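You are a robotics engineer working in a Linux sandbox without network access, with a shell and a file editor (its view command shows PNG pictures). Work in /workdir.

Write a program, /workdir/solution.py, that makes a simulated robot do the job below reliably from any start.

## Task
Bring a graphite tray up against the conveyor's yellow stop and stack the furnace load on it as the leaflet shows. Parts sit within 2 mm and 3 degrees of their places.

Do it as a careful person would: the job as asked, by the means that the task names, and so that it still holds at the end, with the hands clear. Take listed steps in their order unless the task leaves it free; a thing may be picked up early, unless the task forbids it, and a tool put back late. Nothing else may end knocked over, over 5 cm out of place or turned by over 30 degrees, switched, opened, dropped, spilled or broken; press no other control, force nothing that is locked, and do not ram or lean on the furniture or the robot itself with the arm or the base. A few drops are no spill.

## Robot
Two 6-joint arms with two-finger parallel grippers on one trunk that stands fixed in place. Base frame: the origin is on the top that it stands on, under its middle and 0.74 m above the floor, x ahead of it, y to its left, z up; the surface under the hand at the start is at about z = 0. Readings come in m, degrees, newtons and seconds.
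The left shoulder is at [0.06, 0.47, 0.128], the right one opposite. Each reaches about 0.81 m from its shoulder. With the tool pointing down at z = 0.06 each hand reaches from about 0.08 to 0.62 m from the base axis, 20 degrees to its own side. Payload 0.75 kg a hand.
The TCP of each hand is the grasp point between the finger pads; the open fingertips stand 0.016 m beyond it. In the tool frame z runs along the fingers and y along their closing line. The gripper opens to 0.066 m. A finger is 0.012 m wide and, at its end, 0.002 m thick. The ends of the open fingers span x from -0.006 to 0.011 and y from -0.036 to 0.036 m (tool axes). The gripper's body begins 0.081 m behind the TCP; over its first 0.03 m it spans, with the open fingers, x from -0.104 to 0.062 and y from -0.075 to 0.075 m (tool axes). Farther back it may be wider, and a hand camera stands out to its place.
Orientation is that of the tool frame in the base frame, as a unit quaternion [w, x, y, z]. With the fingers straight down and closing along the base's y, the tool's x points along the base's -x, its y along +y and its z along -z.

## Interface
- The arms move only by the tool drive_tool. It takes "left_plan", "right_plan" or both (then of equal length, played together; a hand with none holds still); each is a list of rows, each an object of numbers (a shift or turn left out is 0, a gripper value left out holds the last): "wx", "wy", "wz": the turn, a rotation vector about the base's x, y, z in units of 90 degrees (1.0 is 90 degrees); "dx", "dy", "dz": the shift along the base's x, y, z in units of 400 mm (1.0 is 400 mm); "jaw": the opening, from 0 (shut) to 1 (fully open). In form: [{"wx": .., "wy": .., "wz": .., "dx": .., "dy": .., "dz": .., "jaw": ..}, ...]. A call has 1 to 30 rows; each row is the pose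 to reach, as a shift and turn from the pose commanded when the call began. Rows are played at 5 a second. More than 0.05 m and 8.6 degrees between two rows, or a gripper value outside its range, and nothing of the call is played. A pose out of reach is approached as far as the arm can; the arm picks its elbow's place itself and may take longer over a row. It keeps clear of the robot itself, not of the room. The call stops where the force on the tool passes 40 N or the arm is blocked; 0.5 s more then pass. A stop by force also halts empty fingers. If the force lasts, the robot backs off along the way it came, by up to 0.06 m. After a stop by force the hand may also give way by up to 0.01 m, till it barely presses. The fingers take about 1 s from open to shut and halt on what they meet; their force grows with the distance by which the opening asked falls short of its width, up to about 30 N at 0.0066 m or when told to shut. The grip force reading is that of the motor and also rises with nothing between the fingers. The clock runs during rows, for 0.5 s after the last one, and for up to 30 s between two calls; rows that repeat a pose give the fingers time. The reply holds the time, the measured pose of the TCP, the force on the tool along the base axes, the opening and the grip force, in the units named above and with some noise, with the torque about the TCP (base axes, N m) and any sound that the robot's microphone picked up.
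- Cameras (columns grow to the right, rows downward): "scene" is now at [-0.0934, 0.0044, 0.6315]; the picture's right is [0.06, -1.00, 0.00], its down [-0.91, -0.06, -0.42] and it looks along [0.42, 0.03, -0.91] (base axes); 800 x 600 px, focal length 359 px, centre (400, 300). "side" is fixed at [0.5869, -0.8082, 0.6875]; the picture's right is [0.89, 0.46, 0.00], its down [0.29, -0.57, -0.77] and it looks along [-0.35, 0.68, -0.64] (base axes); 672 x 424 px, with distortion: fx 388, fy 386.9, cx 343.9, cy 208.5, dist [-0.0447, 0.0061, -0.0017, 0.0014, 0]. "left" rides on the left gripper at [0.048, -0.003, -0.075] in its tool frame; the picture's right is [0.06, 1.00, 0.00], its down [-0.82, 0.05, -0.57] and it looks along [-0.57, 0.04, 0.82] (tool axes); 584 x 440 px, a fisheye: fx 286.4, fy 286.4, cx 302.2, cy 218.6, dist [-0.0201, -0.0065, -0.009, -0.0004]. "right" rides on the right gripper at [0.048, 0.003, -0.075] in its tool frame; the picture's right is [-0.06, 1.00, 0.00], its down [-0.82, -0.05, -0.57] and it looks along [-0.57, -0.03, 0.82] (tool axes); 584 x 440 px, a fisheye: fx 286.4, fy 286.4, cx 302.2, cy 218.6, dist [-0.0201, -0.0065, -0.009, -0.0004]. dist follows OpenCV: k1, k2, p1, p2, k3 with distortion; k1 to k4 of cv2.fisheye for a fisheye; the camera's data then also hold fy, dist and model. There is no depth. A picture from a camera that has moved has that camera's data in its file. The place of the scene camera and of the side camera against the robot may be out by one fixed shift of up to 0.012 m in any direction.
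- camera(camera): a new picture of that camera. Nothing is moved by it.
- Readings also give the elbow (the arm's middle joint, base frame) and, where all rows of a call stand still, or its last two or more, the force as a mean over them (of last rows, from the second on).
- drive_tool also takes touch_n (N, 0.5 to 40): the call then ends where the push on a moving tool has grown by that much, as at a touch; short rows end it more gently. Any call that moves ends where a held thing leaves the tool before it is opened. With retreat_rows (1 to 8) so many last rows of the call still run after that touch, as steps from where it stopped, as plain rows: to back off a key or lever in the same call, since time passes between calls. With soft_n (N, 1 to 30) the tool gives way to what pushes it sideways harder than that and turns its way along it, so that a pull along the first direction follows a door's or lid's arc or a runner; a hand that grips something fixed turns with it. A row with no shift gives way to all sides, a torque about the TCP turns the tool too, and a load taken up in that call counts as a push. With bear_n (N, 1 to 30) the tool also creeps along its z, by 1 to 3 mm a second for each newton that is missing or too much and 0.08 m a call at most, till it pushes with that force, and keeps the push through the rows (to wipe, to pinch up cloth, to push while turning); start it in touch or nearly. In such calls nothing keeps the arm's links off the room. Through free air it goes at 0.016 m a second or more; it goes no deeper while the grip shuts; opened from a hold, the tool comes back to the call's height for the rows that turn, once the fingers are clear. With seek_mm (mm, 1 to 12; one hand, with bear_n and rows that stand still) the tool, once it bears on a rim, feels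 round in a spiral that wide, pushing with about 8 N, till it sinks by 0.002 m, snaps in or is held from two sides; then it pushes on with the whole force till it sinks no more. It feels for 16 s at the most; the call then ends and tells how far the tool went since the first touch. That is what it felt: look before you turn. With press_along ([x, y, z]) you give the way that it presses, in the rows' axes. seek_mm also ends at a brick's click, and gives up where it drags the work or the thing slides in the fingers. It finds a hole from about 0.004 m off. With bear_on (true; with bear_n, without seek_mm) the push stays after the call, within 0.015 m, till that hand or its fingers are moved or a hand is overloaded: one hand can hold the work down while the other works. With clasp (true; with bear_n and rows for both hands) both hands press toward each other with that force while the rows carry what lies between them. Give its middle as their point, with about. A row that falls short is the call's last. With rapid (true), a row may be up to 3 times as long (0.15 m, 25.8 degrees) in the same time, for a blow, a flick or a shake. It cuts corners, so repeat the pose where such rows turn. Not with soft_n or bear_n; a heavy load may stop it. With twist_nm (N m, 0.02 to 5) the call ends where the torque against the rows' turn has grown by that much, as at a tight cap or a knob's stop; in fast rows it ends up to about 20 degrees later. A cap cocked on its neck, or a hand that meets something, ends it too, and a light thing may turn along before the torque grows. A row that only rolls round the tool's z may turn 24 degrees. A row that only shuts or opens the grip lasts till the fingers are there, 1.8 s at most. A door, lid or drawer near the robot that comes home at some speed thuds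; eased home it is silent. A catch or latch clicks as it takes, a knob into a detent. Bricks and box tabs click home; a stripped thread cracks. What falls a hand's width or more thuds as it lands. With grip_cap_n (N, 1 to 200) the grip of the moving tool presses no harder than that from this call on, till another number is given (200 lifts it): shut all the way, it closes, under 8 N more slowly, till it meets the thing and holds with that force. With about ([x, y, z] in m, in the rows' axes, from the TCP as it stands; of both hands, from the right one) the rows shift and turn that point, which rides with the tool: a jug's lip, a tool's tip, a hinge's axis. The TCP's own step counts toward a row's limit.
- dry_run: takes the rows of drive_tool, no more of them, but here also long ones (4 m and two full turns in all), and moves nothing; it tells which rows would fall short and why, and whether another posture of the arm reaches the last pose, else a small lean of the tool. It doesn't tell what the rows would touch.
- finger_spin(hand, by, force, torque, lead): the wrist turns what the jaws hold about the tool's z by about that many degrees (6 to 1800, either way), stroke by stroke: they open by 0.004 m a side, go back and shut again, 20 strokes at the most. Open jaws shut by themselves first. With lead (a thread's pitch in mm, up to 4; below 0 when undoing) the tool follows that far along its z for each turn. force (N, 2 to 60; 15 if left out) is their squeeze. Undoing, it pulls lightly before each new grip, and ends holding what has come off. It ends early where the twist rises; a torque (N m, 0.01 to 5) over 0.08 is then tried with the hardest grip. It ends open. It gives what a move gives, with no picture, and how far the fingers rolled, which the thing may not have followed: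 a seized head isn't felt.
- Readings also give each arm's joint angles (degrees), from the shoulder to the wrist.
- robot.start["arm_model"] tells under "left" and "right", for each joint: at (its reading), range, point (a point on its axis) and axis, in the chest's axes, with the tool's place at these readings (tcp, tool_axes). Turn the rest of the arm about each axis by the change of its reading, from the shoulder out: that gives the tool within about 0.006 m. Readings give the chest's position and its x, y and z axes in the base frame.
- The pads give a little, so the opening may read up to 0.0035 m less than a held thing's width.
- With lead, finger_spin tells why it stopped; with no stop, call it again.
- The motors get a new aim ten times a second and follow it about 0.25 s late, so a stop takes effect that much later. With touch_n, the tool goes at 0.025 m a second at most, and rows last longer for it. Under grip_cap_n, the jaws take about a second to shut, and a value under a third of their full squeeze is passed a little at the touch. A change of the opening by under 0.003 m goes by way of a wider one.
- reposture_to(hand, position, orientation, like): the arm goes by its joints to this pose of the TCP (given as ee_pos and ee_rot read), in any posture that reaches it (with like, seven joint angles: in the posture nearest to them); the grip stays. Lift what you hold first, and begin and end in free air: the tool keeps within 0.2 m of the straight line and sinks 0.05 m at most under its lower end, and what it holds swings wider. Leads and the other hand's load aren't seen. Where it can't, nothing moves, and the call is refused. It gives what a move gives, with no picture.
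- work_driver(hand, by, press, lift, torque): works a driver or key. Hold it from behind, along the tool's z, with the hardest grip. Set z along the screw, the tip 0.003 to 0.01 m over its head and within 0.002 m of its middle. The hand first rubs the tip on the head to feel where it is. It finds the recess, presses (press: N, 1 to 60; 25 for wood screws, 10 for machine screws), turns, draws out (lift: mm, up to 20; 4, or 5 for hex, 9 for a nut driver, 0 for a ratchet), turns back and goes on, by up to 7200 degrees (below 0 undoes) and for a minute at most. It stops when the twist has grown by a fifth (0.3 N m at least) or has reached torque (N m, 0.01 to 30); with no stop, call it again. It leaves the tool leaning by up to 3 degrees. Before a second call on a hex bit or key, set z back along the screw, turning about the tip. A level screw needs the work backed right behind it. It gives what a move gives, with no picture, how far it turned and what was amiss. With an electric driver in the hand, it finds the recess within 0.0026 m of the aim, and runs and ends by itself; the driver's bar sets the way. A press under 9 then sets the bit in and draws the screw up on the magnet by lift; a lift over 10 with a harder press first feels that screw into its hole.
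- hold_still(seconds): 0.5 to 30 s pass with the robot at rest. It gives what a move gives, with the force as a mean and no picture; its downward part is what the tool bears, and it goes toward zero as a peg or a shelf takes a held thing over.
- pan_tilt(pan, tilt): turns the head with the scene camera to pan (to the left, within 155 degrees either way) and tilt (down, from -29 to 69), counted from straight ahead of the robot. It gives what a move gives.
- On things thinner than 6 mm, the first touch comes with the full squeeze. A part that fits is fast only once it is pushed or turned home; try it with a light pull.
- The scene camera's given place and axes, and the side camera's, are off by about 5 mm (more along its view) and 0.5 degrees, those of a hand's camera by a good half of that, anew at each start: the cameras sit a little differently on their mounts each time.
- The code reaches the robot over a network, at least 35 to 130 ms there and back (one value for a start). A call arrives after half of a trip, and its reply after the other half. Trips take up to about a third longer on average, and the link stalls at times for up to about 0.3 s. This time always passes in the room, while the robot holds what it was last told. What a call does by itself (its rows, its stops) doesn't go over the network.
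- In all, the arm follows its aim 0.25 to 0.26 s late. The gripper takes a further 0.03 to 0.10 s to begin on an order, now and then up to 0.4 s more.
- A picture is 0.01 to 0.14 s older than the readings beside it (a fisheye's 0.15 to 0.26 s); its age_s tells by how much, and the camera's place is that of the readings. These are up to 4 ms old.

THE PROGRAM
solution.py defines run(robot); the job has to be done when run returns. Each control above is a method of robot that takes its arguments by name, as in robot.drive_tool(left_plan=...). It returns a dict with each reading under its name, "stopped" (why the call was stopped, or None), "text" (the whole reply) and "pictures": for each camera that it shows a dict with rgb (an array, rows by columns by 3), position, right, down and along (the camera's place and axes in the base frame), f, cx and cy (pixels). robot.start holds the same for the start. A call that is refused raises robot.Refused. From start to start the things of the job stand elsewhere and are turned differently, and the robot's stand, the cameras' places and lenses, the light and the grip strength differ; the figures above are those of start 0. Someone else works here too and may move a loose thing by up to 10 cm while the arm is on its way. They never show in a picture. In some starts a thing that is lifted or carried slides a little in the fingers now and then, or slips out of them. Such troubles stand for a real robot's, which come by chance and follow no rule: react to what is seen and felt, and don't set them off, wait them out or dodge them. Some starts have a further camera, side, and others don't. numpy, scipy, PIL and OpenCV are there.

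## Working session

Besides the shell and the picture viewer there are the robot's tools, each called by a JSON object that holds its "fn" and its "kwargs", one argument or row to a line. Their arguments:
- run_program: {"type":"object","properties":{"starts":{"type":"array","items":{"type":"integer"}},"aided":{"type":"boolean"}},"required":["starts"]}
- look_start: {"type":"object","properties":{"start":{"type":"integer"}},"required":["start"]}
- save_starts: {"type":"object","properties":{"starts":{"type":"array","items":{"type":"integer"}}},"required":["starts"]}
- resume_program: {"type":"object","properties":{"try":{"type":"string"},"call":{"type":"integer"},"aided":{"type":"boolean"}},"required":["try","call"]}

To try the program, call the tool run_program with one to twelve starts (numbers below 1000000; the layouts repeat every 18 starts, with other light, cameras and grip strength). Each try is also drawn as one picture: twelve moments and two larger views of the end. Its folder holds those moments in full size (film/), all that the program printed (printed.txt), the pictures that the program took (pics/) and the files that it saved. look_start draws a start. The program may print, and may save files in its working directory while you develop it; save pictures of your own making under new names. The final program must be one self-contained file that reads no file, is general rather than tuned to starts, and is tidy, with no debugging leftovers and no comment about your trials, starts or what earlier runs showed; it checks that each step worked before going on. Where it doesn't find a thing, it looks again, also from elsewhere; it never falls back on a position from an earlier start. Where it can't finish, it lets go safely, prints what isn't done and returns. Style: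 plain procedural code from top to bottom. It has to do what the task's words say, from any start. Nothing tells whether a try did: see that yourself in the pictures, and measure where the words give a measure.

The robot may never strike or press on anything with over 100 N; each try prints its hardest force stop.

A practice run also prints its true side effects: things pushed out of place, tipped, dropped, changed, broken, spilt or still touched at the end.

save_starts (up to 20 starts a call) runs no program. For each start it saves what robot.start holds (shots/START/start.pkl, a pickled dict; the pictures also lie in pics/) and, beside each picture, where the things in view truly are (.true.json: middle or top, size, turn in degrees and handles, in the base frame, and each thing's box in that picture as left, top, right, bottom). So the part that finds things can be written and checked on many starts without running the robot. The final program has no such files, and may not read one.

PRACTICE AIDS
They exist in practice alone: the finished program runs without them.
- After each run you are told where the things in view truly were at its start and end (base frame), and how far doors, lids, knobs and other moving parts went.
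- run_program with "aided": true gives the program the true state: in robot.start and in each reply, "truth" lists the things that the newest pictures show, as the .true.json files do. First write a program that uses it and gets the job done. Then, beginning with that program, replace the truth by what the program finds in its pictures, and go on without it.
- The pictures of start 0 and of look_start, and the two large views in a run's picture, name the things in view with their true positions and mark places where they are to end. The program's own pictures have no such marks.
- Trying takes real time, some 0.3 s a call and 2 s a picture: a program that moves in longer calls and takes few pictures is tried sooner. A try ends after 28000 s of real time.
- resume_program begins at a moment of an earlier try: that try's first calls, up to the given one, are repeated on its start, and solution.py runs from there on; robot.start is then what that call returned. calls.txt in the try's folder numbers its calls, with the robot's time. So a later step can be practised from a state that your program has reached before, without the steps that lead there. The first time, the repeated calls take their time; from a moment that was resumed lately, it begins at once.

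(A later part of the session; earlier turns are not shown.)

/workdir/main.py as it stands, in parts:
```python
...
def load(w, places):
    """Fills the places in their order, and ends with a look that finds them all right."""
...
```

```bash
cd /workdir; cat src/b_arm.py
```

```text
# ---------------------------------------------------------------- the arms

def read_pose(reading, name):
    w, x, y, z = reading[name + "_ee_rot"]
    return frame(reading[name + "_ee_pos"], Rotation.from_quat([x, y, z, w]).as_rotvec())


def camera_pose(data):
    axes = Rotation.from_matrix(np.array([data["right"], data["down"], data["along"]], float).T)
    return frame(data["position"], axes.as_rotvec())


def new_arm(start, name, index):
    """`offsets`, `base` and `mount` are what calibration finds; `aim` is the pose last commanded."""
    model = start["arm_model"][name]
    shoulder, elbow, wrist, tcp = np.array([model["point"][i] for i in (1, 3, 5)] + [model["tcp"]])
    arm = Record(name=name, index=index, shoulder=shoulder + start["chest position"],
                 links=(0, norm(elbow - shoulder), norm(wrist - elbow), 0, norm(tcp - wrist), 0),
                 offsets=np.zeros(6), base=np.eye(4), fingers_found=False, pictured_at=np.zeros(6), unexplained=np.eye(4),
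                 aim=read_pose(start, name), slack=np.zeros(6), bias=np.zeros(6), adrift=True, parked=False,
                 holds=None, grip=None, grasp=None, stance=None, righting=False, unloaded=None)
    arm.mount = inv(arm.aim) @ camera_pose(start["pictures"][name])
    take_reading(arm, start)
    arm.came_from = arm.joints
    return arm


def chain(arm, joints):
    """The frames of the six joints and of the tool, on the arm as it is drawn."""
    pose, frames = frame(arm.shoulder), []
    for i, axis in enumerate(JOINT_AXES):
        frames.append(pose @ spin(axis, joints[..., i]))
        pose = frames[-1] @ frame((arm.links[i], 0, 0))
    return frames + [pose @ spin(1, 90 * DEG)]


def unchain(arm, pose):
    """The joint angles for a pose of the drawn arm; the elbow comes out straight if it is too far."""
    _, upper, fore, _, hand, _ = arm.links
    x, y, z = np.moveaxis(carry(pose, (0, 0, -hand)) - arm.shoulder, -1, 0)
    bend = np.arccos(np.clip((x * x + y * y + z * z - upper ** 2 - fore ** 2) / (2 * upper * fore), -1, 1))
    swing = np.arctan2(y, x)
    pitch = -np.arctan2(z, np.hypot(x, y)) - np.arctan2(fore * np.sin(bend), upper + fore * np.cos(bend))
    rest = spin(1, -pitch - bend) @ spin(2, -swing) @ pose @ spin(1, -90 * DEG)
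    return np.stack([swing, pitch, bend, np.arctan2(rest[..., 1, 0], -rest[..., 2, 0]),
                     np.arccos(np.clip(rest[..., 0, 0], -1, 1)), np.arctan2(rest[..., 0, 1], rest[..., 0, 2])], -1)


def tool_at(arm, joints=None):
    """Where the tool truly is at these joint readings (by default the present ones)."""
    return arm.base @ chain(arm, (arm.joints if joints is None else joints) + arm.offsets)[-1]


def joints_for(arm, pose):
    return unchain(arm, inv(arm.base) @ pose) - arm.offsets


def elbow_clear(arm, joints):
    """Whether the back of the elbow, which sticks out behind a folded arm, stays off the wall."""
    corners = carry(chain(arm, joints)[1], grid([0.294], (-0.045, 0.045), [0.089]))
    return corners[..., 1].max(-1) < LIMIT_LEFT


def strain(arm, joints):
    """A cost for an awkward posture; infinite for one that the arm cannot take."""
    cost = np.maximum(0, 45 * DEG - joints[..., 2]) / (8 * DEG) + np.abs(joints[..., 5]) / (70 * DEG)
    return np.where(((joints > JOINT_LOW) & (joints < JOINT_HIGH)).all(-1) & elbow_clear(arm, joints), cost, np.inf)


def pointing(heading, tilt, roll=0.0):
    """The tool pointing down with its camera behind it, tilted toward the heading and rolled."""
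    return spin(2, heading) @ spin(1, np.pi - tilt) @ spin(0, roll)


def heading_to(arm, point):
    return np.arctan2(point[1] - arm.shoulder[1], point[0] - arm.shoulder[0])


def take_reading(arm, reading):
    arm.reading = reading
    arm.joints = unchain(arm, read_pose(reading, arm.name))
    arm.opening = reading[arm.name + "_grip_width"]
    if arm.holds:
        arm.holds.pose = tool_at(arm) @ arm.grip


def drive(w, arm, path, opening=None):
    """Plays rows of joint angles. Each joint is led by its friction's slack in the way that it turns."""
    commands, last = [], arm.joints if len(path) == 1 else path[0]
    for joints in path:
        arm.slack = np.where(np.abs(joints - last) > 1e-5, np.sign(joints - last) * JOINT_SLACK, arm.slack)
        commands.append(joints + arm.slack + arm.bias)
        last = joints
    command(w, arm, chain(arm, np.array(commands))[-1], opening)


def command(w, arm, poses, opening=None):
    """Sends poses of the drawn arm, in calls that keep to the limits."""
    steps, last = [], arm.aim
    for pose in poses:
        shift, turn = pose[:3, 3] - last[:3, 3], turn_of(pose @ inv(last))
        count = int(max(norm(shift) / 0.048, norm(turn) / (8.3 * DEG))) + 1
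        steps += [frame(last[:3, 3] + share * shift, share * turn) @ frame(turn=turn_of(last))
                  for share in np.arange(1, count + 1) / count]
        last = pose
    while steps:
        rows, start = [], arm.aim
        while steps and len(rows) < 30 and norm(turn_of(arm.aim @ inv(start))) < 160 * DEG:
            arm.aim = steps.pop(0)
            values = np.r_[(arm.aim[:3, 3] - start[:3, 3]) / 0.4, turn_of(arm.aim @ inv(start)) / (90 * DEG)]
            rows.append(dict(zip(("dx", "dy", "dz", "wx", "wy", "wz"), values.tolist())))
            if opening is not None:
                rows[-1]["jaw"] = float(min(1, opening / FULL_OPENING))
        take_reading(arm, w.robot.drive_tool(**{arm.name + "_plan": rows}))
        arm.parked = False
        if arm.reading["stopped"]:
            arm.aim, arm.adrift = read_pose(arm.reading, arm.name), True
            raise Setback(f"the {arm.name} arm was stopped ({arm.reading['stopped']})")
        if has_slipped(arm):
            raise Setback(f"the {arm.holds.kind} has slipped out of the {arm.name} hand")


def has_slipped(arm):
    return arm.holds is not None and arm.opening < 8 * MM


def set_jaws(w, arm, opening):
    command(w, arm, [arm.aim], opening)


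def relax(w, arm):
    """Takes the push off whatever the hand bears on, without moving it."""
    arm.slack = np.zeros(6)
    command(w, arm, chain(arm, (arm.joints + arm.bias)[None])[-1])


def take_up_aim(w, arm):
    """Commands an absolute pose in free air, so that later shifts start from a known one."""
    arm.aim = read_pose(arm.reading, arm.name)
    x, y, z, real = Rotation.from_matrix(arm.aim[:3, :3]).as_quat().tolist()
    try:
        take_reading(arm, w.robot.reposture_to(hand=arm.name, position=arm.aim[:3, 3].tolist(), orientation=[real, x, y, z],
                                               like=[float(a) for a in arm.reading[arm.name + "_joint angles"]]))
    except w.robot.Refused:
        pass
    arm.adrift = False


def eased(count):
    share = np.arange(count + 1) / count
    return (share - np.sin(2 * np.pi * share) / (4 * np.pi))[:, None]


def sweep(arm, start, goal):
    """Rows that turn all joints evenly from start to goal."""
    poses = tool_at(arm, np.linspace(start, goal, 6))
    length = norm(np.diff(poses[:, :3, 3], axis=0), axis=1).sum()
    turn = norm(turn_of(poses[1:] @ inv(poses[:-1])), axis=1).sum()
    return start + eased(int(max(length / 0.026, turn / (5.3 * DEG))) + 2) * (goal - start)


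def straight(arm, start, goal, stride=8 * MM):
    """Rows that take the tool along a straight line between two poses."""
    move = inv(start) @ goal
    share = eased(int(max(norm(move[:3, 3]) / stride, norm(turn_of(move)) / (4 * DEG))) + 2)
    return joints_for(arm, start @ frame(share * move[:3, 3], share * turn_of(move)))


def moving_points(arm, opening):
    held = [carry(arm.grip, thing_points(arm.holds.kind))] if arm.holds else []
    return np.vstack([hand_points(opening)] + held)


def clearance(poses, points, solids):
    return distance(carry(poses, points), solids).min(-1)


def loose_parts_layer():
    """Keeps the hands above the height at which parts may stand unseen."""
    return box(-1, 1, -1, 1, -1, TALLEST_PART)


def lifted_to(arm, joints, height, radius):
    """The joint angles with the tool at least this high and, if given, this far from the shoulder."""
    pose = tool_at(arm, joints)
    out = np.r_[pose[:2, 3] - arm.shoulder[:2], 0]
    shift = (0, 0, max(0, height - pose[2, 3])) + out * ((radius or norm(out)) / norm(out) - 1)
    return np.clip(joints_for(arm, frame(shift) @ pose), JOINT_LOW, JOINT_HIGH)


def find_way(w, arm, start, goal, opening):
    """The lowest way between two sets of joint angles that keeps clear of everything, or else the
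    best there is; and by how much it falls short of the room wanted."""
    points, solids = moving_points(arm, opening), obstacles(w) + [loose_parts_layer()]
    ends = tool_at(arm, np.array([start, goal]))
    room_at_ends = clearance(ends, points, solids)
    least, way = np.inf, None
    for radius, height in product((None, 0.42, 0.32, 0.26), (0, 0.085, 0.11, 0.135, 0.16, 0.2, 0.25)):
        stations = [start, lifted_to(arm, start, height, radius), lifted_to(arm, goal, height, radius), goal]
        path = np.vstack([sweep(arm, a, b)[1:] for a, b in zip(stations, stations[1:]) if np.abs(a - b).max() > 1e-4] + [goal])
        poses = tool_at(arm, np.vstack([path, (path[1:] + path[:-1]) / 2]))
        from_ends = norm(poses[:, None, :3, 3] - ends[:, :3, 3], axis=2)
        wanted = np.minimum(15 * MM, (room_at_ends - 2 * MM + 0.15 * from_ends).min(1))
        lack = (wanted - clearance(poses, points, solids)).max() + (not elbow_clear(arm, path).all())
        if lack < least:
            least, way = lack, path
        if lack <= 0:
            break
    return way, least


def parking(arm):
    return joints_for(arm, frame((arm.shoulder[0] + 0.28, arm.shoulder[1], 0.22)) @ pointing(0.0, 0.0))


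def route(w, arm, goal, opening):
    """Like find_way, but by way of the arm's last or its parking place where that is clearer."""
    best = find_way(w, arm, arm.joints, goal, opening)
    for via in (arm.came_from, parking(arm)):
        if best[1] > 2 * MM:
            (first, a), (second, b) = find_way(w, arm, arm.joints, via, opening), find_way(w, arm, via, goal, opening)
            best = min(best, (np.vstack([first, second]), max(a, b) + MM), key=lambda way: way[1])
    return best


def travel(w, arm, goal, opening=None):
    if arm.adrift and tool_at(arm)[2, 3] > 0.1 and not arm.holds:
        take_up_aim(w, arm)
    way, lack = route(w, arm, goal, max(arm.opening, opening or 0))
    if lack > 10 * MM:
        raise Setback(f"the {arm.name} arm has no clear way")
    arm.came_from = arm.joints
    drive(w, arm, np.vstack([arm.joints, way]), opening)


def park(w, arm):
    """Draws the arm back over its own side of the table."""
    travel(w, arm, parking(arm), None if arm.holds else FULL_OPENING)
    arm.parked = True


def go(w, arm, goal, opening=None):
    """Travels once the other arm is out of the way."""
    other = w.arms[1 - arm.index]
    if not other.parked:
        park(w, other)
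    travel(w, arm, goal, opening)


def lead_in(arm, goal, onward):
    """Joint offsets from which to come in, so that every joint is still turning as it arrives and
    stops where its friction always leaves it, while the tool hardly swerves. If the tool is to move
    on from there, each joint comes in the way that it will go on turning."""
    pose = tool_at(arm, goal)
    rates = (tool_at(arm, goal + 1e-4 * np.eye(6))[:, :3, 3] - pose[:3, 3]) / 1e-4
    natural = goal - joints_for(arm, frame(5 * MM * np.asarray(onward)) @ pose)
    leads = np.array(list(product((-1, 1), [0], *[(-1, 1)] * 4))) * JOINT_LEAD
    leads[:, 1] = np.clip((14 * MM - leads @ rates[:, 2]) / rates[1, 2], -3.5 * DEG, -JOINT_LEAD[1])
    shift = leads @ rates
    swerve = norm(shift[:, :2], axis=1) / np.maximum(shift[:, 2], 1e-4)
    against = (np.sign(leads) != np.sign(natural)) @ np.abs(natural) / (0.5 * DEG)
    return leads[np.argmin(swerve + against)], rates[1]


def learn_bias(arm, goal, share):
    arm.bias = np.clip(arm.bias + share * (goal - arm.joints), -4 * DEG, 4 * DEG)


def settle(w, arm, goal, tolerance, tries, onward=(0, 0, 0)):
    """Brings the arm to these joint angles from just above, and learns its bias from each miss."""
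    lead, fall = lead_in(arm, goal, onward)
    shares = np.array([1, 1, 0.7, 0.45, 0.27, 0.14, 0.06, 0.02, 0, 0])[:, None]
    for done in range(tries):
        drive(w, arm, np.vstack([arm.joints, goal + shares * lead]))
        miss = tool_at(arm)[:3, 3] - tool_at(arm, goal)[:3, 3]
        aside = norm(miss - fall * miss[2] / fall[2])
        learn_bias(arm, goal, 0.8 if aside > 2 * MM or abs(miss[2]) > 5 * MM else 1 / (done + 1.6))
        if aside < tolerance * (1 + done / 5) and abs(miss[2]) < 3.5 * MM:
            return


def shift_tool(w, arm, shift, stride=4 * MM):
    here = tool_at(arm)
    drive(w, arm, straight(arm, here, frame(shift) @ here, stride))


def dipped(arm, joints, depth):
    """The joint angles with the tool lowered by the shoulder alone."""
    return joints + np.eye(6)[1] * depth / norm(tool_at(arm, joints)[:2, 3] - arm.shoulder[:2])


def dip(w, arm, depth):
    """Lowers the hand by the shoulder alone, so that the other joints stay where they are."""
    start = unchain(arm, arm.aim)
    path = start + eased(int(abs(depth) / (3 * MM)) + 2)[1:] * (dipped(arm, start, depth) - start)
    command(w, arm, chain(arm, np.vstack([path, path[-1]]))[-1])
```

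```bash
cd /workdir; sed -n 1,370p src/d_job.py
```

```text
# ---------------------------------------------------------------- choosing grips

def cheapest(arm, poses, costs, points, solids, limit=np.inf):
    """Which of these tool poses costs least, with its strain and any tight squeeze on the way in."""
    ways = poses[:, None] @ frame(np.outer((0, 0.2, 0.55, 1), (0, 0, -HOVER)))
    costs = costs + strain(arm, joints_for(arm, ways[:, [0, -1]])).max(1)
    solids = [solid for solid in solids if distance(poses[::50, :3, 3], [solid]).min() < 0.2] + [box(-1, 1, -1, 1, -1, -2 * MM)]
    order, found = np.argsort(costs), None
    for batch in np.split(order, np.arange(8, len(order), 48)):
        if costs[batch[0]] >= limit:
            break
        room = clearance(ways[batch], points, solids).min(1)
        total = np.where(room > 0.8 * MM, costs[batch] + (np.maximum(0, 6 * MM - room) / (2 * MM)) ** 2, np.inf)
        if total.min() < limit:
            limit, found = total.min(), batch[np.argmin(total)]
    return (np.inf, None) if found is None else (limit, poses[found])


def gripping(kind, heading, tilt, roll=0.0, shift=0.0):
    """The tool's pose in a grip on a part that stands at the origin, with the pads on its diameter."""
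    pads = frame(np.multiply.outer(SHAPES[kind].tips + (TIP_Z - PAD_Z) * np.cos(tilt), (0, 0, 1)))
    return pads @ pointing(heading, tilt, roll) @ frame(np.multiply.outer(shift, (1, 0, 0)) - (TIP_X, 0, PAD_Z))


def upright_grips(part, tilt_costs):
    """Tool poses, their costs and the width to span, given what each tilt costs afterwards."""
    heading, tilt, roll, shift = grid(np.arange(24) * 15 * DEG, np.arange(len(TILTS)),
                                      (-10 * DEG, 0, 10 * DEG), (-2 * MM, 0, 2 * MM)).T
    tilt, axis = tilt.astype(int), carry(part.pose, (0, 0, SHAPES[part.kind].tips))
    poses = frame(axis - (0, 0, SHAPES[part.kind].tips)) @ gripping(part.kind, heading, TILTS[tilt], roll, shift)
    costs = tilt_costs[tilt] + np.abs(TILTS[tilt]) / (20 * DEG) + np.abs(roll) / (5 * DEG) + np.abs(shift) / (2 * MM)
    return [(poses, costs, SHAPES[part.kind].width)]


def fallen_grips(part):
    """Grips across a fallen part, the better the more they lean toward its top, so that it can be
    stood up; and grips on its ends, with which it can only be moved."""
    shape, axis = SHAPES[part.kind], part.pose[:3, 2]
    facing_top, on_head = np.arctan2(axis[1], axis[0]), axis[2] < -0.7
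    inward = frame((-TIP_X, 0, 5 * MM - TIP_Z))
    heading, tilt, roll = grid(np.arange(0, 360, 15 if on_head else 180), np.arange(-45, 46, 5), (-15, 0, 15)).T * DEG
    waist = carry(part.pose, (0, 0, 3 * MM if on_head else shape.waist))
    across = frame(waist) @ pointing(facing_top + heading, tilt, roll) @ inward
    grips = [(across, np.arccos(-across[:, :3, 2] @ axis) / (5 * DEG) - 9 + np.abs(roll) / (3 * DEG), 2 * shape.steps[0, 0])]
    if not on_head:
        heading, tilt = grid((-90, 90), np.arange(-40, 41, 5)).T * DEG
        ends = frame(centre_of(part)) @ pointing(facing_top + heading, tilt) @ inward
        grips.append((ends, 15 + np.abs(tilt) / (20 * DEG), shape.steps[-1, 2] + 4 * MM))
    return grips


def plan_grip(w, arm, part, tilt_costs, limit=np.inf):
    """The best grip on a part: its cost, the tool's pose and the opening."""
    best = (np.inf, None, None)
    for poses, costs, width in fallen_grips(part) if fallen(part) else upright_grips(part, tilt_costs):
        for opening in width + MM * np.array([16, 11, 7]):
            cost, pose = cheapest(arm, poses, costs, hand_points(opening), obstacles(w), min(limit, best[0]))
            if pose is not None:
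                best = cost, pose, opening
    return best


def plan_release(w, arm, grip, width, target, costs=0):
    """The cost of the best tool pose in which to set a part down on the target, and that pose."""
    poses = target @ spin(2, np.arange(48) * 7.5 * DEG) @ inv(grip)
    return cheapest(arm, poses, costs, hand_points(width + 14 * MM), obstacles(w))


def release_costs(w, arm, kind, target):
    return np.array([plan_release(w, arm, inv(gripping(kind, 0.0, tilt)), SHAPES[kind].width, target)[0] for tilt in TILTS])


def best_grip(w, parts, tilt_costs=(0 * TILTS, 0 * TILTS), per_move=3):
    """The cheapest of all grips on these parts by either arm: its cost, the arm and the part."""
    best = (np.inf, None, None)
    choices = [(2 * part.failures + per_move * part.moves + 0.5 * arm.parked, arm, part) for arm in w.arms for part in parts]
    for weight, arm, part in sorted(choices, key=lambda c: c[0] + 5 * norm(c[2].pose[:3, 3] - c[1].shoulder)):
        if norm(part.pose[:3, 3] - arm.shoulder) < 0.75:
            cost = weight + plan_grip(w, arm, part, tilt_costs[arm.index], best[0] - weight)[0]
            if cost < best[0]:
                best = cost, arm, part
    return best


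def plan_aside(w, arm, taker):
    """The tool's pose with the held part on a clear spot of the table where the taker can fetch it:
    so that the part ends upright if that can be done, else on its side, else as it was picked up."""
    part, grip = arm.holds, arm.grip
    spots = grid(np.arange(0.07, 0.5, 0.01), np.arange(-0.45, 0.3, 0.01), [0])
    room = distance(spots + (0, 0, 0.01), obstacles(w))
    reach = np.array([norm(spots[:, :2] - other.shoulder[:2], axis=1) for other in (arm, taker)])
    costs = np.maximum(0, (0.1 if arm.righting else 0.06) - room) / 0.01
    costs = costs + np.maximum(0, np.abs(reach - 0.38) - 0.1).sum(0) / 0.03 + norm(spots[:, :2] - part.pose[:2, 3], axis=1)
    squared = grip @ spin(2, np.arctan2(-grip[1, 0], grip[1, 1]))
    leans = [lean for lean in DEG * np.arange(0, 41, 10) if lean < SHAPES[part.kind].rights] + [90 * DEG, 110 * DEG, 125 * DEG]
    stances = [squared @ inv(resting(part.kind, 0.0, sign * lean)) for lean in leans for sign in (1, -1)]
    for stance in [stance for stance in stances if stance[2, 2] < -0.6 and abs(grip[1, 2]) < 0.5] + [arm.stance]:
        whims = RANDOM.uniform(0, 2 * arm.righting, 48)
        options = [(costs[i], *plan_release(w, arm, stance, arm.opening + MM, frame(spots[i]), whims))
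                   for i in np.argsort(costs)[:150:10]]
        _, cost, pose = min(options, key=lambda option: option[0] + option[1])
        if cost < 8 or (stance is arm.stance and pose is not None):
            return pose
    raise Setback("there is no free spot on the table")


# ---------------------------------------------------------------- picking up and setting down

def backed_off(pose, by=HOVER):
    return pose @ frame((0, 0, -by))


def descend(w, arm, pose, part=None):
    """Comes in to this pose along the tool's axis, once a last look has shown the part still there."""
    start = backed_off(pose, 0.7 * HOVER)
    settle(w, arm, joints_for(arm, start), MM, 2, pose[:3, 2])
    if part and part.failures < 3:
        fit = fit_thing(w, photo(w, arm), part.kind, part.pose, part_sigmas(2 * MM, MM, 3 * DEG), part)
        if fit.sight > 0.3 and (fit.match < 0.4 or norm(centre_of(fit) - centre_of(part)) > 5 * MM):
            raise Setback(f"the {part.kind} has been moved")
    drive(w, arm, straight(arm, start, raised(pose, 1.5 * MM), 5 * MM))
    miss = tool_at(arm)[:3, 3] - pose[:3, 3]
    if norm(np.cross(miss, pose[:3, 2])) > 5 * MM or miss[2] > 9 * MM:
        raise Setback(f"the {arm.name} hand did not get to its grip")
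    if miss[2] > 1.5 * MM:
        dip(w, arm, miss[2] - 0.5 * MM)


def close_on(w, arm, thing, narrowest, widest):
    """Shuts the jaws, which bring the thing between them into line, and checks what they hold.
    Notes its pose in the tool's frame (`grip`) and that of the ground below it (`stance`)."""
    opening = arm.opening
    set_jaws(w, arm, 0)
    if not narrowest < arm.opening < widest:
        set_jaws(w, arm, opening)
        raise Setback(f"the {arm.name} hand missed the {thing.kind}")
    grip, pivot = inv(tool_at(arm)) @ thing.pose, frame((TIP_X, 0, TIP_Z))
    if abs(grip[1, 2]) < 0.5:
        grip = pivot @ frame(turn=np.cross(grip[:3, 2], (0, -grip[1, 2], 0))) @ inv(pivot) @ grip
        grip[1, 3] = 0
    lowest = carry(thing.pose, thing_points(thing.kind))[:, 2].min()
    arm.stance, arm.righting = inv(tool_at(arm)) @ frame(np.r_[thing.pose[:2, 3], lowest]), fallen(thing)
    arm.holds, arm.grip, arm.grasp, thing.held = thing, grip, grip, True


def let_go(w, arm, play=15.5 * MM):
    thing, arm.holds, arm.grip = arm.holds, None, None
    thing.held = False
    set_jaws(w, arm, arm.opening + play)


def withdraw(w, arm):
    """Draws the hand straight back, edging away from anything that it or its load would graze."""
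    here, points, solids = tool_at(arm), moving_points(arm, arm.opening), obstacles(w)
    sides = frame(np.vstack([(0, 0, 0), hoop(4 * MM, 2 * MM, 8)])[:9 if arm.holds else 1]) @ here
    if arm.holds and arm.righting:
        sides = raised(sides, 8 * MM)
    room = clearance(sides[:, None] @ frame(np.outer((0.2, 0.5, 0.75, 1), (0, 0, -HOVER))), points, solids).min(1)
    side = sides[np.argmax(np.minimum(room, 4 * MM))]
    drive(w, arm, np.vstack([straight(arm, here, side), straight(arm, side, backed_off(side))]))


def measure_grip(w, arm, pic):
    """Finds from a picture how the held part sits in the fingers, if it can be made out. A picture
    is least sure of distance, so the height at which it was gripped counts too, unless it has slid."""
    part, tool = arm.holds, tool_at(arm)
    sigmas, corners = part_sigmas(2.5 * MM, 2.5 * MM, 4 * DEG), thing_points(part.kind)
    fits = [fit_thing(w, pic, part.kind, part.pose, np.multiply(share, sigmas)) for share in (0.3, 1)]
    if max(fit.match for fit in fits) < 0.66:
        pads = tool @ frame((TIP_X, 0, PAD_Z))
        slides = [pads @ frame((x * MM, 0, z * MM), (0, turn * DEG, 0)) @ inv(pads)
                  for x, z, turn in product((-5, 0, 5), (0, 5), (-14, 0, 14))]
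        fits += [fit_thing(w, pic, part.kind, slide @ part.pose, sigmas) for slide in slides]
    expected = carry(part.pose, corners)
    fit = max(fits, key=lambda f: f.match - 0.015 / MM * norm(carry(f.pose, corners) - expected, axis=1).mean())
    if fit.match < 0.45:
        return False
    middle = (0, 0, SHAPES[part.kind].tips + 4 * MM)
    sight = carry(fit.pose, middle) - pic.pose[:3, 3]
    rise = (carry(fit.pose, middle) - carry(tool @ arm.grasp, middle)) @ fit.pose[:3, 2]
    if abs(rise) > 2.2 * MM:
        arm.grasp, rise = inv(tool) @ fit.pose, 0
    part.pose = frame(SHAPES[part.kind].looms * tool[:3, 2] - 0.5 * rise * sight / (sight @ fit.pose[:3, 2])) @ fit.pose
    arm.grip = inv(tool) @ part.pose
    return True


def pick(w, arm, part, tilt_costs=0 * TILTS):
    """Picks a part up after a close look, for it may have been moved. Which way a fallen one points
    shows only from straight above."""
    kind, was_fallen, before = part.kind, fallen(part), None
    part.failures += 1
    for looks in range(5):
        _, pose, opening = plan_grip(w, arm, part, tilt_costs)
        if pose is None:
            raise Setback(f"there is no grip on the {kind}")
        move = inv(tool_at(arm)) @ backed_off(pose)
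        if looks and norm(move[:3, 3]) < 20 * MM and norm(turn_of(move)) < 8 * DEG and norm(centre_of(part) - before) < 5 * MM:
            break
        before = centre_of(part)
        if was_fallen and not looks:
            pic = look_at(w, [arm], centre_of(part), 0.16, RANDOM.uniform(-45, 45) * DEG)
            if pic:
                note_parts(w, pic)
        else:
            go(w, arm, joints_for(arm, backed_off(pose)), None if looks else FULL_OPENING)
            learn_bias(arm, joints_for(arm, backed_off(pose)), 0.6)
            if not was_fallen:
                note_parts(w, photo(w, arm))
        if part.kind != kind or fallen(part) != was_fallen or not any(part is other for other in w.parts):
            raise Setback(f"the {kind} is no longer where it was")
    else:
        go(w, arm, joints_for(arm, backed_off(pose)))
    set_jaws(w, arm, opening)
    descend(w, arm, pose, part)
    width = SHAPES[kind].width
    close_on(w, arm, part, *((10 * MM, opening - 4 * MM) if was_fallen else (width - 5 * MM, width + 2 * MM)))
    if part.place:
        part.place.part, part.place = None, None
    withdraw(w, arm)
    if not was_fallen and not measure_grip(w, arm, photo(w, arm)):
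        raise Setback(f"the {kind} cannot be made out in the fingers")
    part.failures -= 1


def lower_onto(w, arm, target, gap, run_up, tolerance):
    """Lowers the held thing onto its target, along an arc that is in line with it `gap` above it and
    begins `run_up` higher still. Gives how high the thing stays."""
    goal = joints_for(arm, raised(target, gap) @ inv(arm.grip))
    settle(w, arm, dipped(arm, goal, -run_up), tolerance, 8)
    dip(w, arm, arm.holds.pose[2, 3] - target[2, 3] + 4 * MM)
    return arm.holds.pose[2, 3] - target[2, 3]


def carry_over(w, arm, pose):
    goal = joints_for(arm, raised(pose, 35 * MM))
    go(w, arm, goal)
    learn_bias(arm, goal, 0.6)


def put_aside(w, arm, taker):
    """Sets the held part down on the table. One that had fallen is looked at again afterwards."""
    part, pose = arm.holds, plan_aside(w, arm, taker)
    target = pose @ arm.grip
    carry_over(w, arm, pose)
    if not arm.righting:
        measure_grip(w, arm, photo(w, arm))
    lower_onto(w, arm, target, 3 * MM * arm.righting, 5 * MM, 2 * MM)
    relax(w, arm)
    let_go(w, arm)
    part.pose, part.span, part.moves = frame(np.r_[part.pose[:2, 3], 0]), 0.3, part.moves + 1
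    withdraw(w, arm)
    if arm.righting:
        forget(w, part)
        count = len(w.parts)
        seek_parts(w, lambda: len(w.parts) > count, 0.15)


def move_aside(w, parts, taker=None):
    """Moves whichever of these parts is easiest to grip to a clear spot, if any can be gripped."""
    _, arm, part = best_grip(w, parts)
    if arm:
        pick(w, arm, part)
        put_aside(w, arm, taker or w.arms[1])
    return arm is not None


def make_room(w):
    """Moves the parts that the finished stack would put out of reach."""
    stack = placed(w.conveyor, [box(-TRAY_X, TRAY_X, 0, 2 * TRAY_Y, 0, STACK_TOP)])
    bare = Record(**{**vars(w), "parts": [], "reserved": stack})
    for _ in range(8):
        near = [part for part in loose_parts(w) if part.kind != "ring" and distance([part.pose[:3, 3]], stack)[0] < 0.11]
        cramped = [part for part in near if fallen(part) or best_grip(bare, [part], per_move=0)[0] > 5 + 2 * part.failures]
        if not move_aside(w, cramped):
            return


# ---------------------------------------------------------------- loading a tray

def places_on(tray, kind):
    """`part` is the part at a place, and `done` tells whether it is taken to sit right."""
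    return [Record(kind=kind, tray=tray, seat=frame(xy + (-RECESS,)), part=None, done=False, failures=0, reseatings=0)
            for xy in (SEATS if kind == "post" else POCKETS)]


def seat(w, arm, place):
    """Sets the held part into its pocket or seat. If it lands on the rim it stays high, or turns in
    the fingers so that it leans away from that side; then it is lifted and tried again."""
    part, tray, shape = arm.holds, place.tray, SHAPES[place.kind]
    turn, nudge = np.eye(4), np.zeros(3)
    for tries in range(5):
        same_way = bool(tries) * (24 - np.abs(np.arange(48) - 24))
        pose = plan_release(w, arm, arm.grip, shape.width, tray.pose @ place.seat @ turn, same_way)[1]
        if pose is None:
            raise Setback(f"the {part.kind} cannot be set down as it is held")
        turn = inv(tray.pose @ place.seat) @ pose @ arm.grip
        carry_over(w, arm, pose)
        doubt_tray(w, tray, 0.7 * MM, 0.2 * DEG)
        pic = photo(w, arm)
        if not measure_grip(w, arm, pic):
            raise Setback(f"the {part.kind} cannot be made out in the fingers")
        if tray.index not in pic.trays and not place.failures:
            place.failures, w.lost_tray = 1, tray
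            raise Setback("the tray cannot be made out")
        height = lower_onto(w, arm, frame(nudge) @ tray_in(w, pic, tray) @ place.seat @ turn, RECESS, 5 * MM, 0.35 * MM)
        measure_grip(w, arm, photo(w, arm))
        lean = part.pose[:3, 2] - tray.pose[:3, 2]
        if height + shape.steps[0, 0] * norm(lean) < RECESS * (0.5 + 0.05 * tries * (1 + place.failures)):
            break
        if height > 2 * RECESS or tries == 4:
            place.failures, w.lost_tray = place.failures + 1, tray
            raise Setback(f"the {part.kind} does not go into its place")
        if norm(lean) > 3 * DEG:
            nudge += 0.8 * MM * lean / norm(lean)
        shift_tool(w, arm, (0, 0, 20 * MM))
    relax(w, arm)
    let_go(w, arm)
    part.place, place.part, place.done = place, part, True
    withdraw(w, arm)
    if sight_place(w, photo(w, arm), place).match < 0.55:
        inspect(w, [place])


def sight_place(w, pic, place):
    """Fits the part at a place. Its lean there is told truly only by a slanting view from near by."""
    target = tray_in(w, pic, place.tray) @ place.seat
    fit = fit_thing(w, pic, place.kind, target, part_sigmas(1.5 * MM, 1.5 * MM, 4 * DEG), place.part)
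    slant = np.arccos(carry(inv(target), pic.pose[:3, 3])[2] / fit.span)
    fit.lean, fit.clear = lean_of(inv(target) @ fit.pose), fit.sight > 0.7 and fit.span < 0.22
    fit.telling = fit.clear and fit.match > 0.55 and 28 * DEG < slant < 50 * DEG
    return fit


def inspect(w, places):
    """Looks at the parts at these places; one that has not gone in leans on the rim. Marks those
    places as not done where the part is askew or has gone."""
    pics = []
    for place in places:
        limit = (2.8 + 0.3 * place.reseatings) * DEG
        fits = [sight_place(w, pic, place) for pic in pics]
        for turn in (0, 50, -50, 100, -100, 25, -25, None):
            leans = [fit.lean for fit in fits if fit.telling]
            misses = sum(1 if fit.match < 0.55 else -2 for fit in fits if fit.clear)
            if min(leans, default=np.inf) < limit or len(leans) > 2 or misses > 2 or turn is None:
                break
            doubt_tray(w, place.tray, 0.7 * MM, 0.2 * DEG)
            pic = look_at(w, w.arms, centre_of(place.part), 0.17, turn * DEG, 10 * DEG)
            if pic:
                pics.append(pic)
                fits.append(sight_place(w, pic, place))
        if misses > 1 and not any(place.tray.index in pic.trays for pic in pics[-3:]):
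            w.lost_tray = place.tray
            raise Setback("the tray cannot be made out")
        if misses > 1:
            forget(w, place.part)
            place.part, place.done = None, False
            seek_parts(w, lambda: not lacking_kinds(w), 0.2)
        elif len(leans) > 1 and min(leans) > limit and np.median(leans) > limit + 0.8 * DEG:
            place.done, place.reseatings = False, place.reseatings + 1


def fill(w, place):
    """Takes a part to the place, or else does what has to come first: clears the conveyor of strays,
    finds a part, stands it up, hands it on to the other arm, or moves its neighbours."""
    if move_aside(w, [part for part in loose_parts(w) if centre_of(part)[2] > BELT_TOP]):
        return
    parts = [place.part] if place.part else [part for part in loose_parts(w) if part.kind == place.kind]
    if not parts:
        for part in loose_parts(w):
```

```bash
cd /workdir; sed -n 370,710p src/d_job.py
```

```text
        for part in loose_parts(w):
            part.span = np.inf
        if not seek_parts(w, lambda: any(part.kind == place.kind for part in loose_parts(w))):
            raise Setback(f"a {place.kind} is missing")
        return
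    upright = [part for part in parts if not fallen(part)]
    costs = [release_costs(w, arm, place.kind, place.tray.pose @ place.seat) for arm in w.arms]
    taker = min(w.arms, key=lambda arm: costs[arm.index].min())
    direct, arm, part = best_grip(w, upright, costs, per_move=0)
    if direct < best_grip(w, upright)[0] + costs[taker.index].min() + 3:
        pick(w, arm, part, costs[arm.index])
        seat(w, arm, place)
    elif np.isinf(costs[taker.index].min()):
        raise Setback(f"the place of a {place.kind} cannot be reached")
    elif not move_aside(w, upright, taker) and not move_aside(w, parts, taker):
        near = [other for other in loose_parts(w) if any(norm(centre_of(other) - centre_of(part)) < 0.1 for part in parts)]
        if not move_aside(w, near):
            for part in [] if place.part else parts:
                forget(w, part)
            raise Setback(f"no {place.kind} can be gripped")


def load(w, places):
    """Fills the places in their order, and ends with a look that finds them all right."""
    for _ in range(4):
        for place in places:
            for _ in range(8):
                if not place.done:
                    fill(w, place)
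            if not place.done:
                raise Setback(f"a {place.kind} could not be placed")
        inspect(w, places)
        if all(place.done for place in places):
            return
    raise Setback("the parts do not stay in their places")


# ---------------------------------------------------------------- the trays
# The left hand carries them. It sees little past its load, so the right hand's camera guides it.

def on_belt(along):
    """A tray's place in the middle of the belt, in the conveyor's frame."""
    return frame((0, along, BELT_TOP + TRAY_THICK))


def tray_error(target, tray):
    """How far the tray's worst corner is from its place: across the belt, along it, and in height."""
    corners = np.c_[SEATS, np.zeros(4)]
    return np.abs(carry(inv(target) @ tray.pose, corners) - corners).max(0)


def stand_watch(w, along, height):
    """Sets the right hand where it sees the stop and is out of the left hand's way."""
    right = w.arms[1]
    goal = joints_for(right, w.conveyor @ frame((0, along, height)) @ pointing(-90 * DEG, -42 * DEG))
    if np.abs(right.joints - goal).max() > 3 * DEG:
        go(w, right, goal, FULL_OPENING)


def sight_tray(w, tray, place):
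    """Measures the tray from the watching hand. Gives where a place on the conveyor lies against it."""
    pic = photo(w, w.arms[1])
    if tray.index not in pic.trays:
        w.lost_tray = None if tray.held else tray
        raise Setback("the tray cannot be made out")
    return tray.pose @ inv(pic.trays[tray.index]) @ pic.conveyor @ place


def take_tray(w, tray):
    """Grips a tray across the middle of its handle, after a last look at whether it is still there."""
    left, grip = w.arms[0], raised(pointing(-90 * DEG, 0.0), 6 * MM) @ frame((-TIP_X, 0, -TIP_Z))
    for _ in range(3):
        stand_watch(w, -0.065, 0.155)
        photo(w, w.arms[1])
        travel(w, left, joints_for(left, backed_off(tray.pose @ grip)), FULL_OPENING)
        doubt_tray(w, tray, 3 * MM, DEG, MM, 0.5 * DEG)
        pic = photo(w, left)
        if tray.index in pic.trays:
            break
        refind_tray(w, tray)
    else:
        raise Setback("the tray cannot be made out")
    set_jaws(w, left, 2 * HANDLE_X + 18 * MM)
    w.lost_tray = tray
    descend(w, left, pic.trays[tray.index] @ grip)
    doubt_tray(w, tray, 1.5 * MM, 0.5 * DEG)
    if tray.index not in photo(w, left).trays:
        raise Setback("the tray is no longer where it was")
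    left.unloaded = left.bias
    close_on(w, left, tray, 2 * HANDLE_X - 4 * MM, 2 * HANDLE_X + 3 * MM)
    w.lost_tray = None
    guide(w, raised(tray.pose, 18 * MM), 4 * MM)


def guide(w, pose, stride=8 * MM):
    """Takes the held tray straight to this pose, learning how far its weight bends the arm."""
    left = w.arms[0]
    goal = joints_for(left, pose @ inv(left.grip))
    drive(w, left, np.vstack([straight(left, tool_at(left), tool_at(left, goal), stride), goal]))
    learn_bias(left, goal, 0.7)


def carry_tray(w, tray, place, height):
    """Brings the held tray, level and clear of all below it, to at least this height above a place."""
    target = w.conveyor @ place
    level = max(carry(tray.pose, thing_points("tray"))[:, 2].max() + 22 * MM, target[2, 3] + height)
    guide(w, frame(np.r_[tray.pose[:2, 3], level], turn_of(target)), 4 * MM)
    guide(w, frame(np.r_[target[:2, 3], level], turn_of(target)))


def release_tray(w, tray):
    left = w.arms[0]
    relax(w, left)
    let_go(w, left, 24 * MM)
    left.bias = left.unloaded
    withdraw(w, left)
    doubt_tray(w, tray, 2 * MM, DEG, 2 * MM, DEG)
    for arm in w.arms[::-1]:
        photo(w, arm)


def set_on_belt(w, tray):
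    """Sets the held tray down: the lower one just short of the stop, the upper one at the far end."""
    place = on_belt(TRAY_Y + 7 * MM if tray is w.lower else BELT_END - TRAY_Y - 25 * MM)
    carry_tray(w, tray, place, 22 * MM)
    guide(w, raised(w.conveyor @ place, 22 * MM), 4 * MM)
    pic = photo(w, w.arms[1])
    lower_onto(w, w.arms[0], (pic.conveyor if tray.index in pic.trays else w.conveyor) @ place, 0, 10 * MM, 0.6 * MM)
    release_tray(w, tray)


def push_tray(w, tray, way):
    """Pushes the tray by its handle with the shut fingertips, step by step: across the belt to its
    middle, or along it until it stands still under a firm push."""
    left, direction = w.arms[0], w.conveyor[:3, :3] @ way
    contact = carry(tray.pose, -way * (HANDLE_X + 6 * MM, HANDLE_Y + 6 * MM, 0) + (0, 0, 9 * MM))
    pose = frame(contact) @ pointing(np.arctan2(direction[1], direction[0]), 20 * DEG) @ frame((2.4 * MM, 0, -TIP_Z))
    if np.isinf(strain(left, joints_for(left, pose))):
        raise Setback("the tray cannot be pushed")
    travel(w, left, joints_for(left, backed_off(pose)), 0)
    descend(w, left, pose)
    step, remaining = 5 * MM, np.inf
    for _ in range(40):
        drive(w, left, straight(left, pose, frame(step * direction) @ pose, 2.5 * MM))
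        pose, before = frame(step * direction) @ pose, remaining
        force = -direction @ left.reading["left_ft_force"]
        doubt_tray(w, tray, max(step, 2 * MM), 0.7 * DEG)
        remaining = -(inv(sight_tray(w, tray, on_belt(TRAY_Y))) @ tray.pose)[:3, 3] @ way
        blocked = force > (15 if before - remaining < 0.4 * MM else 24) or (pose - tool_at(left))[:3, 3] @ direction > 20 * MM
        if blocked or way[0] and remaining < 0.5 * MM:
            break
        step = np.clip(remaining, (1 if way[0] else 2.5) * MM, 8 * MM)
    here = tool_at(left)
    drive(w, left, straight(left, here, frame(-6 * MM * direction) @ here, 3 * MM))
    withdraw(w, left)


def square_up(w):
    """Makes the lower tray lie in the middle of the belt and against the stop."""
    tray = w.lower
    stand_watch(w, -0.005, 0.165)
    for pushes in range(6):
        doubt_tray(w, tray, 2 * MM, 0.7 * DEG)
        across, gap = (inv(sight_tray(w, tray, on_belt(TRAY_Y))) @ tray.pose)[:2, 3]
        if abs(across) > (1 + 0.15 * pushes) * MM and gap < 10 * MM:
            push_tray(w, tray, np.array([-np.sign(across), 0, 0]))
        elif gap > (0.7 + 0.25 * pushes) * MM:
            push_tray(w, tray, np.array([0, -1, 0]))
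        else:
            return
    raise Setback("the tray does not lie against the stop")


def bring_to_stop(w):
    error = tray_error(w.conveyor @ on_belt(TRAY_Y), w.lower)
    if error[1] > 15 * MM or error[2] > 3 * MM:
        take_tray(w, w.lower)
        set_on_belt(w, w.lower)
    square_up(w)


def stack_tray(w):
    """Lowers the upper tray onto the posts, so that their pins come up through its corner holes."""
    tray, place = w.upper, inv(w.conveyor) @ raised(w.lower.pose, STOREY)
    take_tray(w, tray)
    carry_tray(w, tray, place, 32 * MM)
    for _ in range(4):
        guide(w, raised(sight_tray(w, tray, place), 20 * MM), 4 * MM)
        lower_onto(w, w.arms[0], sight_tray(w, tray, place), 0, PIN + 5 * MM, 0.5 * MM)
        if tray_error(sight_tray(w, tray, place), tray)[2] < ON_A_PIN:
            break
    release_tray(w, tray)
    if not is_stacked(w):
        raise Setback("the upper tray does not sit on the posts")


def is_stacked(w):
    return (tray_error(raised(w.lower.pose, STOREY), w.upper) < (4 * MM, 4 * MM, ON_A_PIN)).all()


# ---------------------------------------------------------------- the job

def new_world(robot):
    start = robot.start
    w = Record(robot=robot, arms=[new_arm(start, "left", 0), new_arm(start, "right", 1)], trays=[], parts=[], reserved=[],
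               conveyor=frame((0, 0, -1)), card=frame((0, 0, -1)), doubt=np.eye(51) * 1e-10,
               begun=False, upset=False, setbacks=0, last_seen=None, lost_tray=None)
    mast = hull(np.vstack([hoop(0.035, 0, 8) + end for end in ((0, 0, 0.1), (-0.12, 0, 0.6))]))
    walls = [box(LIMIT_AHEAD, 2, -2, 2, 0, 2), box(-2, 2, LIMIT_LEFT, 2, 0.06, 2)]
    w.fixtures = walls + [drum(0.055, 0, 0.06), drum(0.042, 0, 0.14), mast]
    for arm in w.arms:
        w.fixtures += placed(frame(arm.shoulder * (1, 1, 0)), [drum(0.105, 0, 0.02), drum(0.075, 0, 0.18)])
        renew_doubt(w, 18 * arm.index, arm_doubt())
    return w


def get_bearings(w):
    """Finds the conveyor, the trays and the leaflet, and calibrates both arms."""
    left, right = w.arms
    for arm in w.arms:
        park(w, arm)
    w.trays = []
    find_conveyor(w)
    pics = calibrate(w, left, [(0.04, 0.28, 0, -7), (0.06, 0.21, 50, -7), (0.08, 0.21, -40, 7),
                               (0.3, 0.24, 30, -22), (0.5, 0.24, -60, -15)])
    pics += calibrate(w, right, [(0.04, 0.28, 0, -7), (0.06, 0.21, -50, -7), (0.08, 0.21, 40, 7), (0.0, 0.19, 90, -15)])
    for arm in (right, left):
        pics.append(look_at(w, [arm], carry(w.card, (0.03, 0, 0.1)), 0.3, -heading_to(arm, w.card[:3, 3]), 22 * DEG))
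        if find_card(w, [pic for pic in pics if pic and pic.fitted]):
            break
    if len(w.trays) < 2:
        raise Setback("the two trays were not found")
    w.lower, w.upper = sorted(w.trays, key=lambda tray: norm(tray.pose[:2, 3] - w.conveyor[:2, 3]))


def survey(w):
    w.last_seen = carry(w.conveyor, (0, -0.1, 0))
    seek_parts(w, lambda: not lacking_kinds(w))
    w.begun = True


def build_storey(w, places):
    """Loads the lower tray and sets the upper one on it. That goes back to the belt if it lies askew."""
    if is_stacked(w):
        return
    if tray_error(w.conveyor @ on_belt(along_belt(w, w.upper.pose)), w.upper)[2] > 5 * MM:
        take_tray(w, w.upper)
        set_on_belt(w, w.upper)
    load(w, places)
    make_room(w)
    square_up(w)
    stack_tray(w)


def stack_stands(w):
    """A last look: whether the upper tray still lies level above the place at the stop."""
    stand_watch(w, -0.065, 0.155)
    doubt_tray(w, w.upper, 2 * MM, 0.7 * DEG, MM, 0.5 * DEG)
    return (tray_error(sight_tray(w, w.upper, raised(on_belt(TRAY_Y), STOREY)), w.upper) < (4 * MM, 3.5 * MM, ON_A_PIN)).all()


def recover(w):
    """After a setback: empties the hands, draws them clear, and looks for whatever has gone astray."""
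    for arm in w.arms:
        thing = arm.holds
        if has_slipped(arm):
            arm.holds, thing.held = None, False
            if thing.kind == "tray":
                w.lost_tray, arm.bias = thing, arm.unloaded
            else:
                forget(w, thing)
        elif thing and thing.kind == "tray":
            set_on_belt(w, thing)
        if clearance(tool_at(arm), moving_points(arm, arm.opening), obstacles(w) + [loose_parts_layer()]) < 10 * MM:
            withdraw(w, arm)
        if arm.holds:
            put_aside(w, arm, w.arms[1])
    if w.lost_tray:
        refind_tray(w, w.lost_tray)
        w.lost_tray = None
    if w.begun:
        seek_parts(w, lambda: not lacking_kinds(w), 0.2)


def attempt(w, step, *arguments):
    """Does a step, and after a setback recovers and does what is left of it."""
    while True:
        try:
            if w.upset:
                recover(w)
                w.upset = False
            return step(w, *arguments)
        except (Setback, w.robot.Refused) as setback:
            print(f"Setback: {setback}.")
            w.upset, w.setbacks = True, w.setbacks + 1
            if w.setbacks > MOST_SETBACKS:
                raise Setback(setback) from None


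def clear_hands(w):
    """Sets down whatever is still held and parks both arms."""
    for arm in w.arms:
        for _ in range(3):
            try:
                if has_slipped(arm):
                    let_go(w, arm)
                elif arm.holds and arm.holds.kind == "tray":
                    set_on_belt(w, arm.holds)
                elif arm.holds:
                    put_aside(w, arm, arm)
                park(w, arm)
                break
            except (Setback, w.robot.Refused) as setback:
                print(f"Setback: {setback}.")


def run(robot):
    w = new_world(robot)
    to_do = ["bringing a tray to the stop", "loading the rings", "setting the posts and the second tray",
             "loading the bushes", "leaving the stack against the stop"]
    try:
        attempt(w, get_bearings)
        attempt(w, survey)
        attempt(w, make_room)
        attempt(w, bring_to_stop)
        to_do.pop(0)
        rings = places_on(w.lower, "ring")
        attempt(w, load, rings)
        to_do.pop(0)
        attempt(w, build_storey, rings + places_on(w.lower, "post"))
        to_do.pop(0)
        attempt(w, load, places_on(w.upper, "bush"))
        to_do.pop(0)
        if attempt(w, stack_stands):
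            to_do.pop(0)
    except Setback as setback:
        print(f"Giving up: {setback}.")
    clear_hands(w)
    print("Not done: " + "; ".join(to_do) + "." if to_do else "The load is stacked against the stop.")
```

```bash
cd /workdir; cat exp5.py; python3 - <<'E'
import pickle, numpy as np, re, collections
d=pickle.load(open('runs/021_start0/dry.pkl','rb'))
print(len(d))
cnt=collections.Counter()
for r in d:
    t=r[4]
    t2=re.sub(r'[-\d.]+','#',t)
    cnt[t2[:330]]+=1
for k,v in cnt.most_common(25): print(v,k.replace('\n',' | '))
E
```

```text
import numpy as np,pickle
def job(M,robot):
    w=M.new_world(robot); rng=np.random.default_rng(1); out=[]; DEG=M.DEG
    for arm in w.arms: M.park(w,arm)
    pts=M.hand_points(0.04)
    for arm,centre,count in ((w.arms[1],w.arms[1].shoulder,420),(w.arms[1],np.zeros(3),160),(w.arms[0],np.zeros(3),160)):
        n=0
        while n<count:
            a,r=rng.uniform(-100,130)*DEG,rng.uniform(0.06,0.26)
            p=np.r_[centre[:2]+r*np.array([np.cos(a),np.sin(a)]),rng.choice([0,0,0.05])]
            pose=M.frame(p)@M.gripping('bush',rng.uniform(0,360)*DEG,rng.uniform(-20,30)*DEG,rng.choice([-10,0,10])*DEG)
            q=M.joints_for(arm,pose); q2=M.joints_for(arm,M.backed_off(pose))
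            if np.isinf(M.strain(arm,q)) or np.isinf(M.strain(arm,q2)): continue
            c=M.clearance(pose,pts,w.fixtures)
            if not -0.003<c<0.05 and not (c>0 and q[2]>148*DEG): continue
            q1=M.lifted_to(arm,q2,0.2,0.32)
            path=np.vstack([np.linspace(arm.joints,q1,9)[1:],np.linspace(q1,q2,4)[1:],[(q+q2)/2,q]])
            rows=[]
            for P in M.chain(arm,path)[-1]:
                v=np.r_[(P[:3,3]-arm.aim[:3,3])/0.4,M.turn_of(P@M.inv(arm.aim))/(90*DEG)]
                rows.append(dict(zip(("dx","dy","dz","wx","wy","wz"),v.tolist())))
            try: t=robot.dry_run(**{arm.name+'_plan':rows})['text']
            except robot.Refused as e: t='REFUSED '+str(e)
            out.append((arm.index,pose,q,c,t)); n+=1
    pickle.dump(out,open('dry.pkl','wb')); print('done',len(out))
740
556 every row is in reach
35 right hand would fall short: row #, #, #, #, #, # (row #: joint # at its end (# is at the shoulder); short by # m and # degrees; another posture of the arm reaches the last pose)
31 right hand would fall short: row #, #, #, #, #, #, # (row #: joint # at its end (# is at the shoulder); short by # m and # degrees; another posture of the arm reaches the last pose)
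23 right hand would fall short: row # (row #: the arm would meet the robot's body; short by # m and # degrees; no clear posture reaches the last pose from here; it does with the tool turned by [#, #, #] degrees about the base axes)
23 right hand would fall short: row #, #, #, #, #, #, #, # (row #: joint # at its end (# is at the shoulder); short by # m and # degrees; another posture of the arm reaches the last pose)
13 right hand would fall short: row #, # (row #: the arm would meet the robot's body; short by # m and # degrees; no clear posture reaches the last pose from here; it does with the tool turned by [#, #, #] degrees about the base axes)
12 left hand would fall short: row #, #, #, #, #, #, # (row #: joint # at its end (# is at the shoulder); short by # m and # degrees; another posture of the arm reaches the last pose)
8 left hand would fall short: row #, #, #, #, #, # (row #: joint # at its end (# is at the shoulder); short by # m and # degrees; another posture of the arm reaches the last pose)
7 right hand would fall short: row #, #, # (row #: the arm would meet the robot's body; short by # m and # degrees; no clear posture reaches the last pose from here)
6 left hand would fall short: row #, #, #, #, #, #, #, # (row #: joint # at its end (# is at the shoulder); short by # m and # degrees; another posture of the arm reaches the last pose)
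5 right hand would fall short: row # (row #: the arm would meet the robot's body; short by # m and # degrees; no clear posture reaches the last pose from here)
5 right hand would fall short: row #, #, #, #, #, # (row #: joint # at its end (# is at the shoulder); short by # m and # degrees; no clear posture reaches the last pose from here; it does with the tool turned by [#, #, #] degrees about the base axes)
4 right hand would fall short: row #, # (row #: the arm would meet the robot's body; short by # m and # degrees; no clear posture reaches the last pose from here)
3 right hand would fall short: row #, #, #, # (row #: the arm would meet the robot's body; short by # m and # degrees; another posture of the arm reaches the last pose)
2 right hand would fall short: row #, #, # (row #: the arm would meet the robot's body; short by # m and # degrees; no clear posture reaches the last pose from here; it does with the tool turned by [#, #, #] degrees about the base axes)
1 right hand would fall short: row # (row #: the arm would meet the robot's body; short by # m and # degrees; another posture of the arm reaches the last pose)
1 right hand would fall short: row #, #, #, #, #, # (row #: joint # at its end (# is at the shoulder); short by # m and # degrees; no clear posture reaches the last pose from here)
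1 right hand would fall short: row #, #, #, # (row #: the arm would meet the robot's body; short by # m and # degrees; no clear posture reaches the last pose from here; it does with the tool turned by [#, #, #] degrees about the base axes)
1 right hand would fall short: row #, #, #, #, # (row #: joint # at its end (# is at the shoulder); short by # m and # degrees; another posture of the arm reaches the last pose)
1 right hand would fall short: row #, #, #, #, # (row #: the arm would meet the robot's body; short by # m and # degrees; another posture of the arm reaches the last pose)
1 left hand would fall short: row #, #, #, # (row #: the arm would meet the robot's body; short by # m and # degrees; another posture of the arm reaches the last pose)
1 left hand would fall short: row #, #, #, # (row #: the arm would meet the robot's body; short by # m and # degrees; no clear posture reaches the last pose from here)
```

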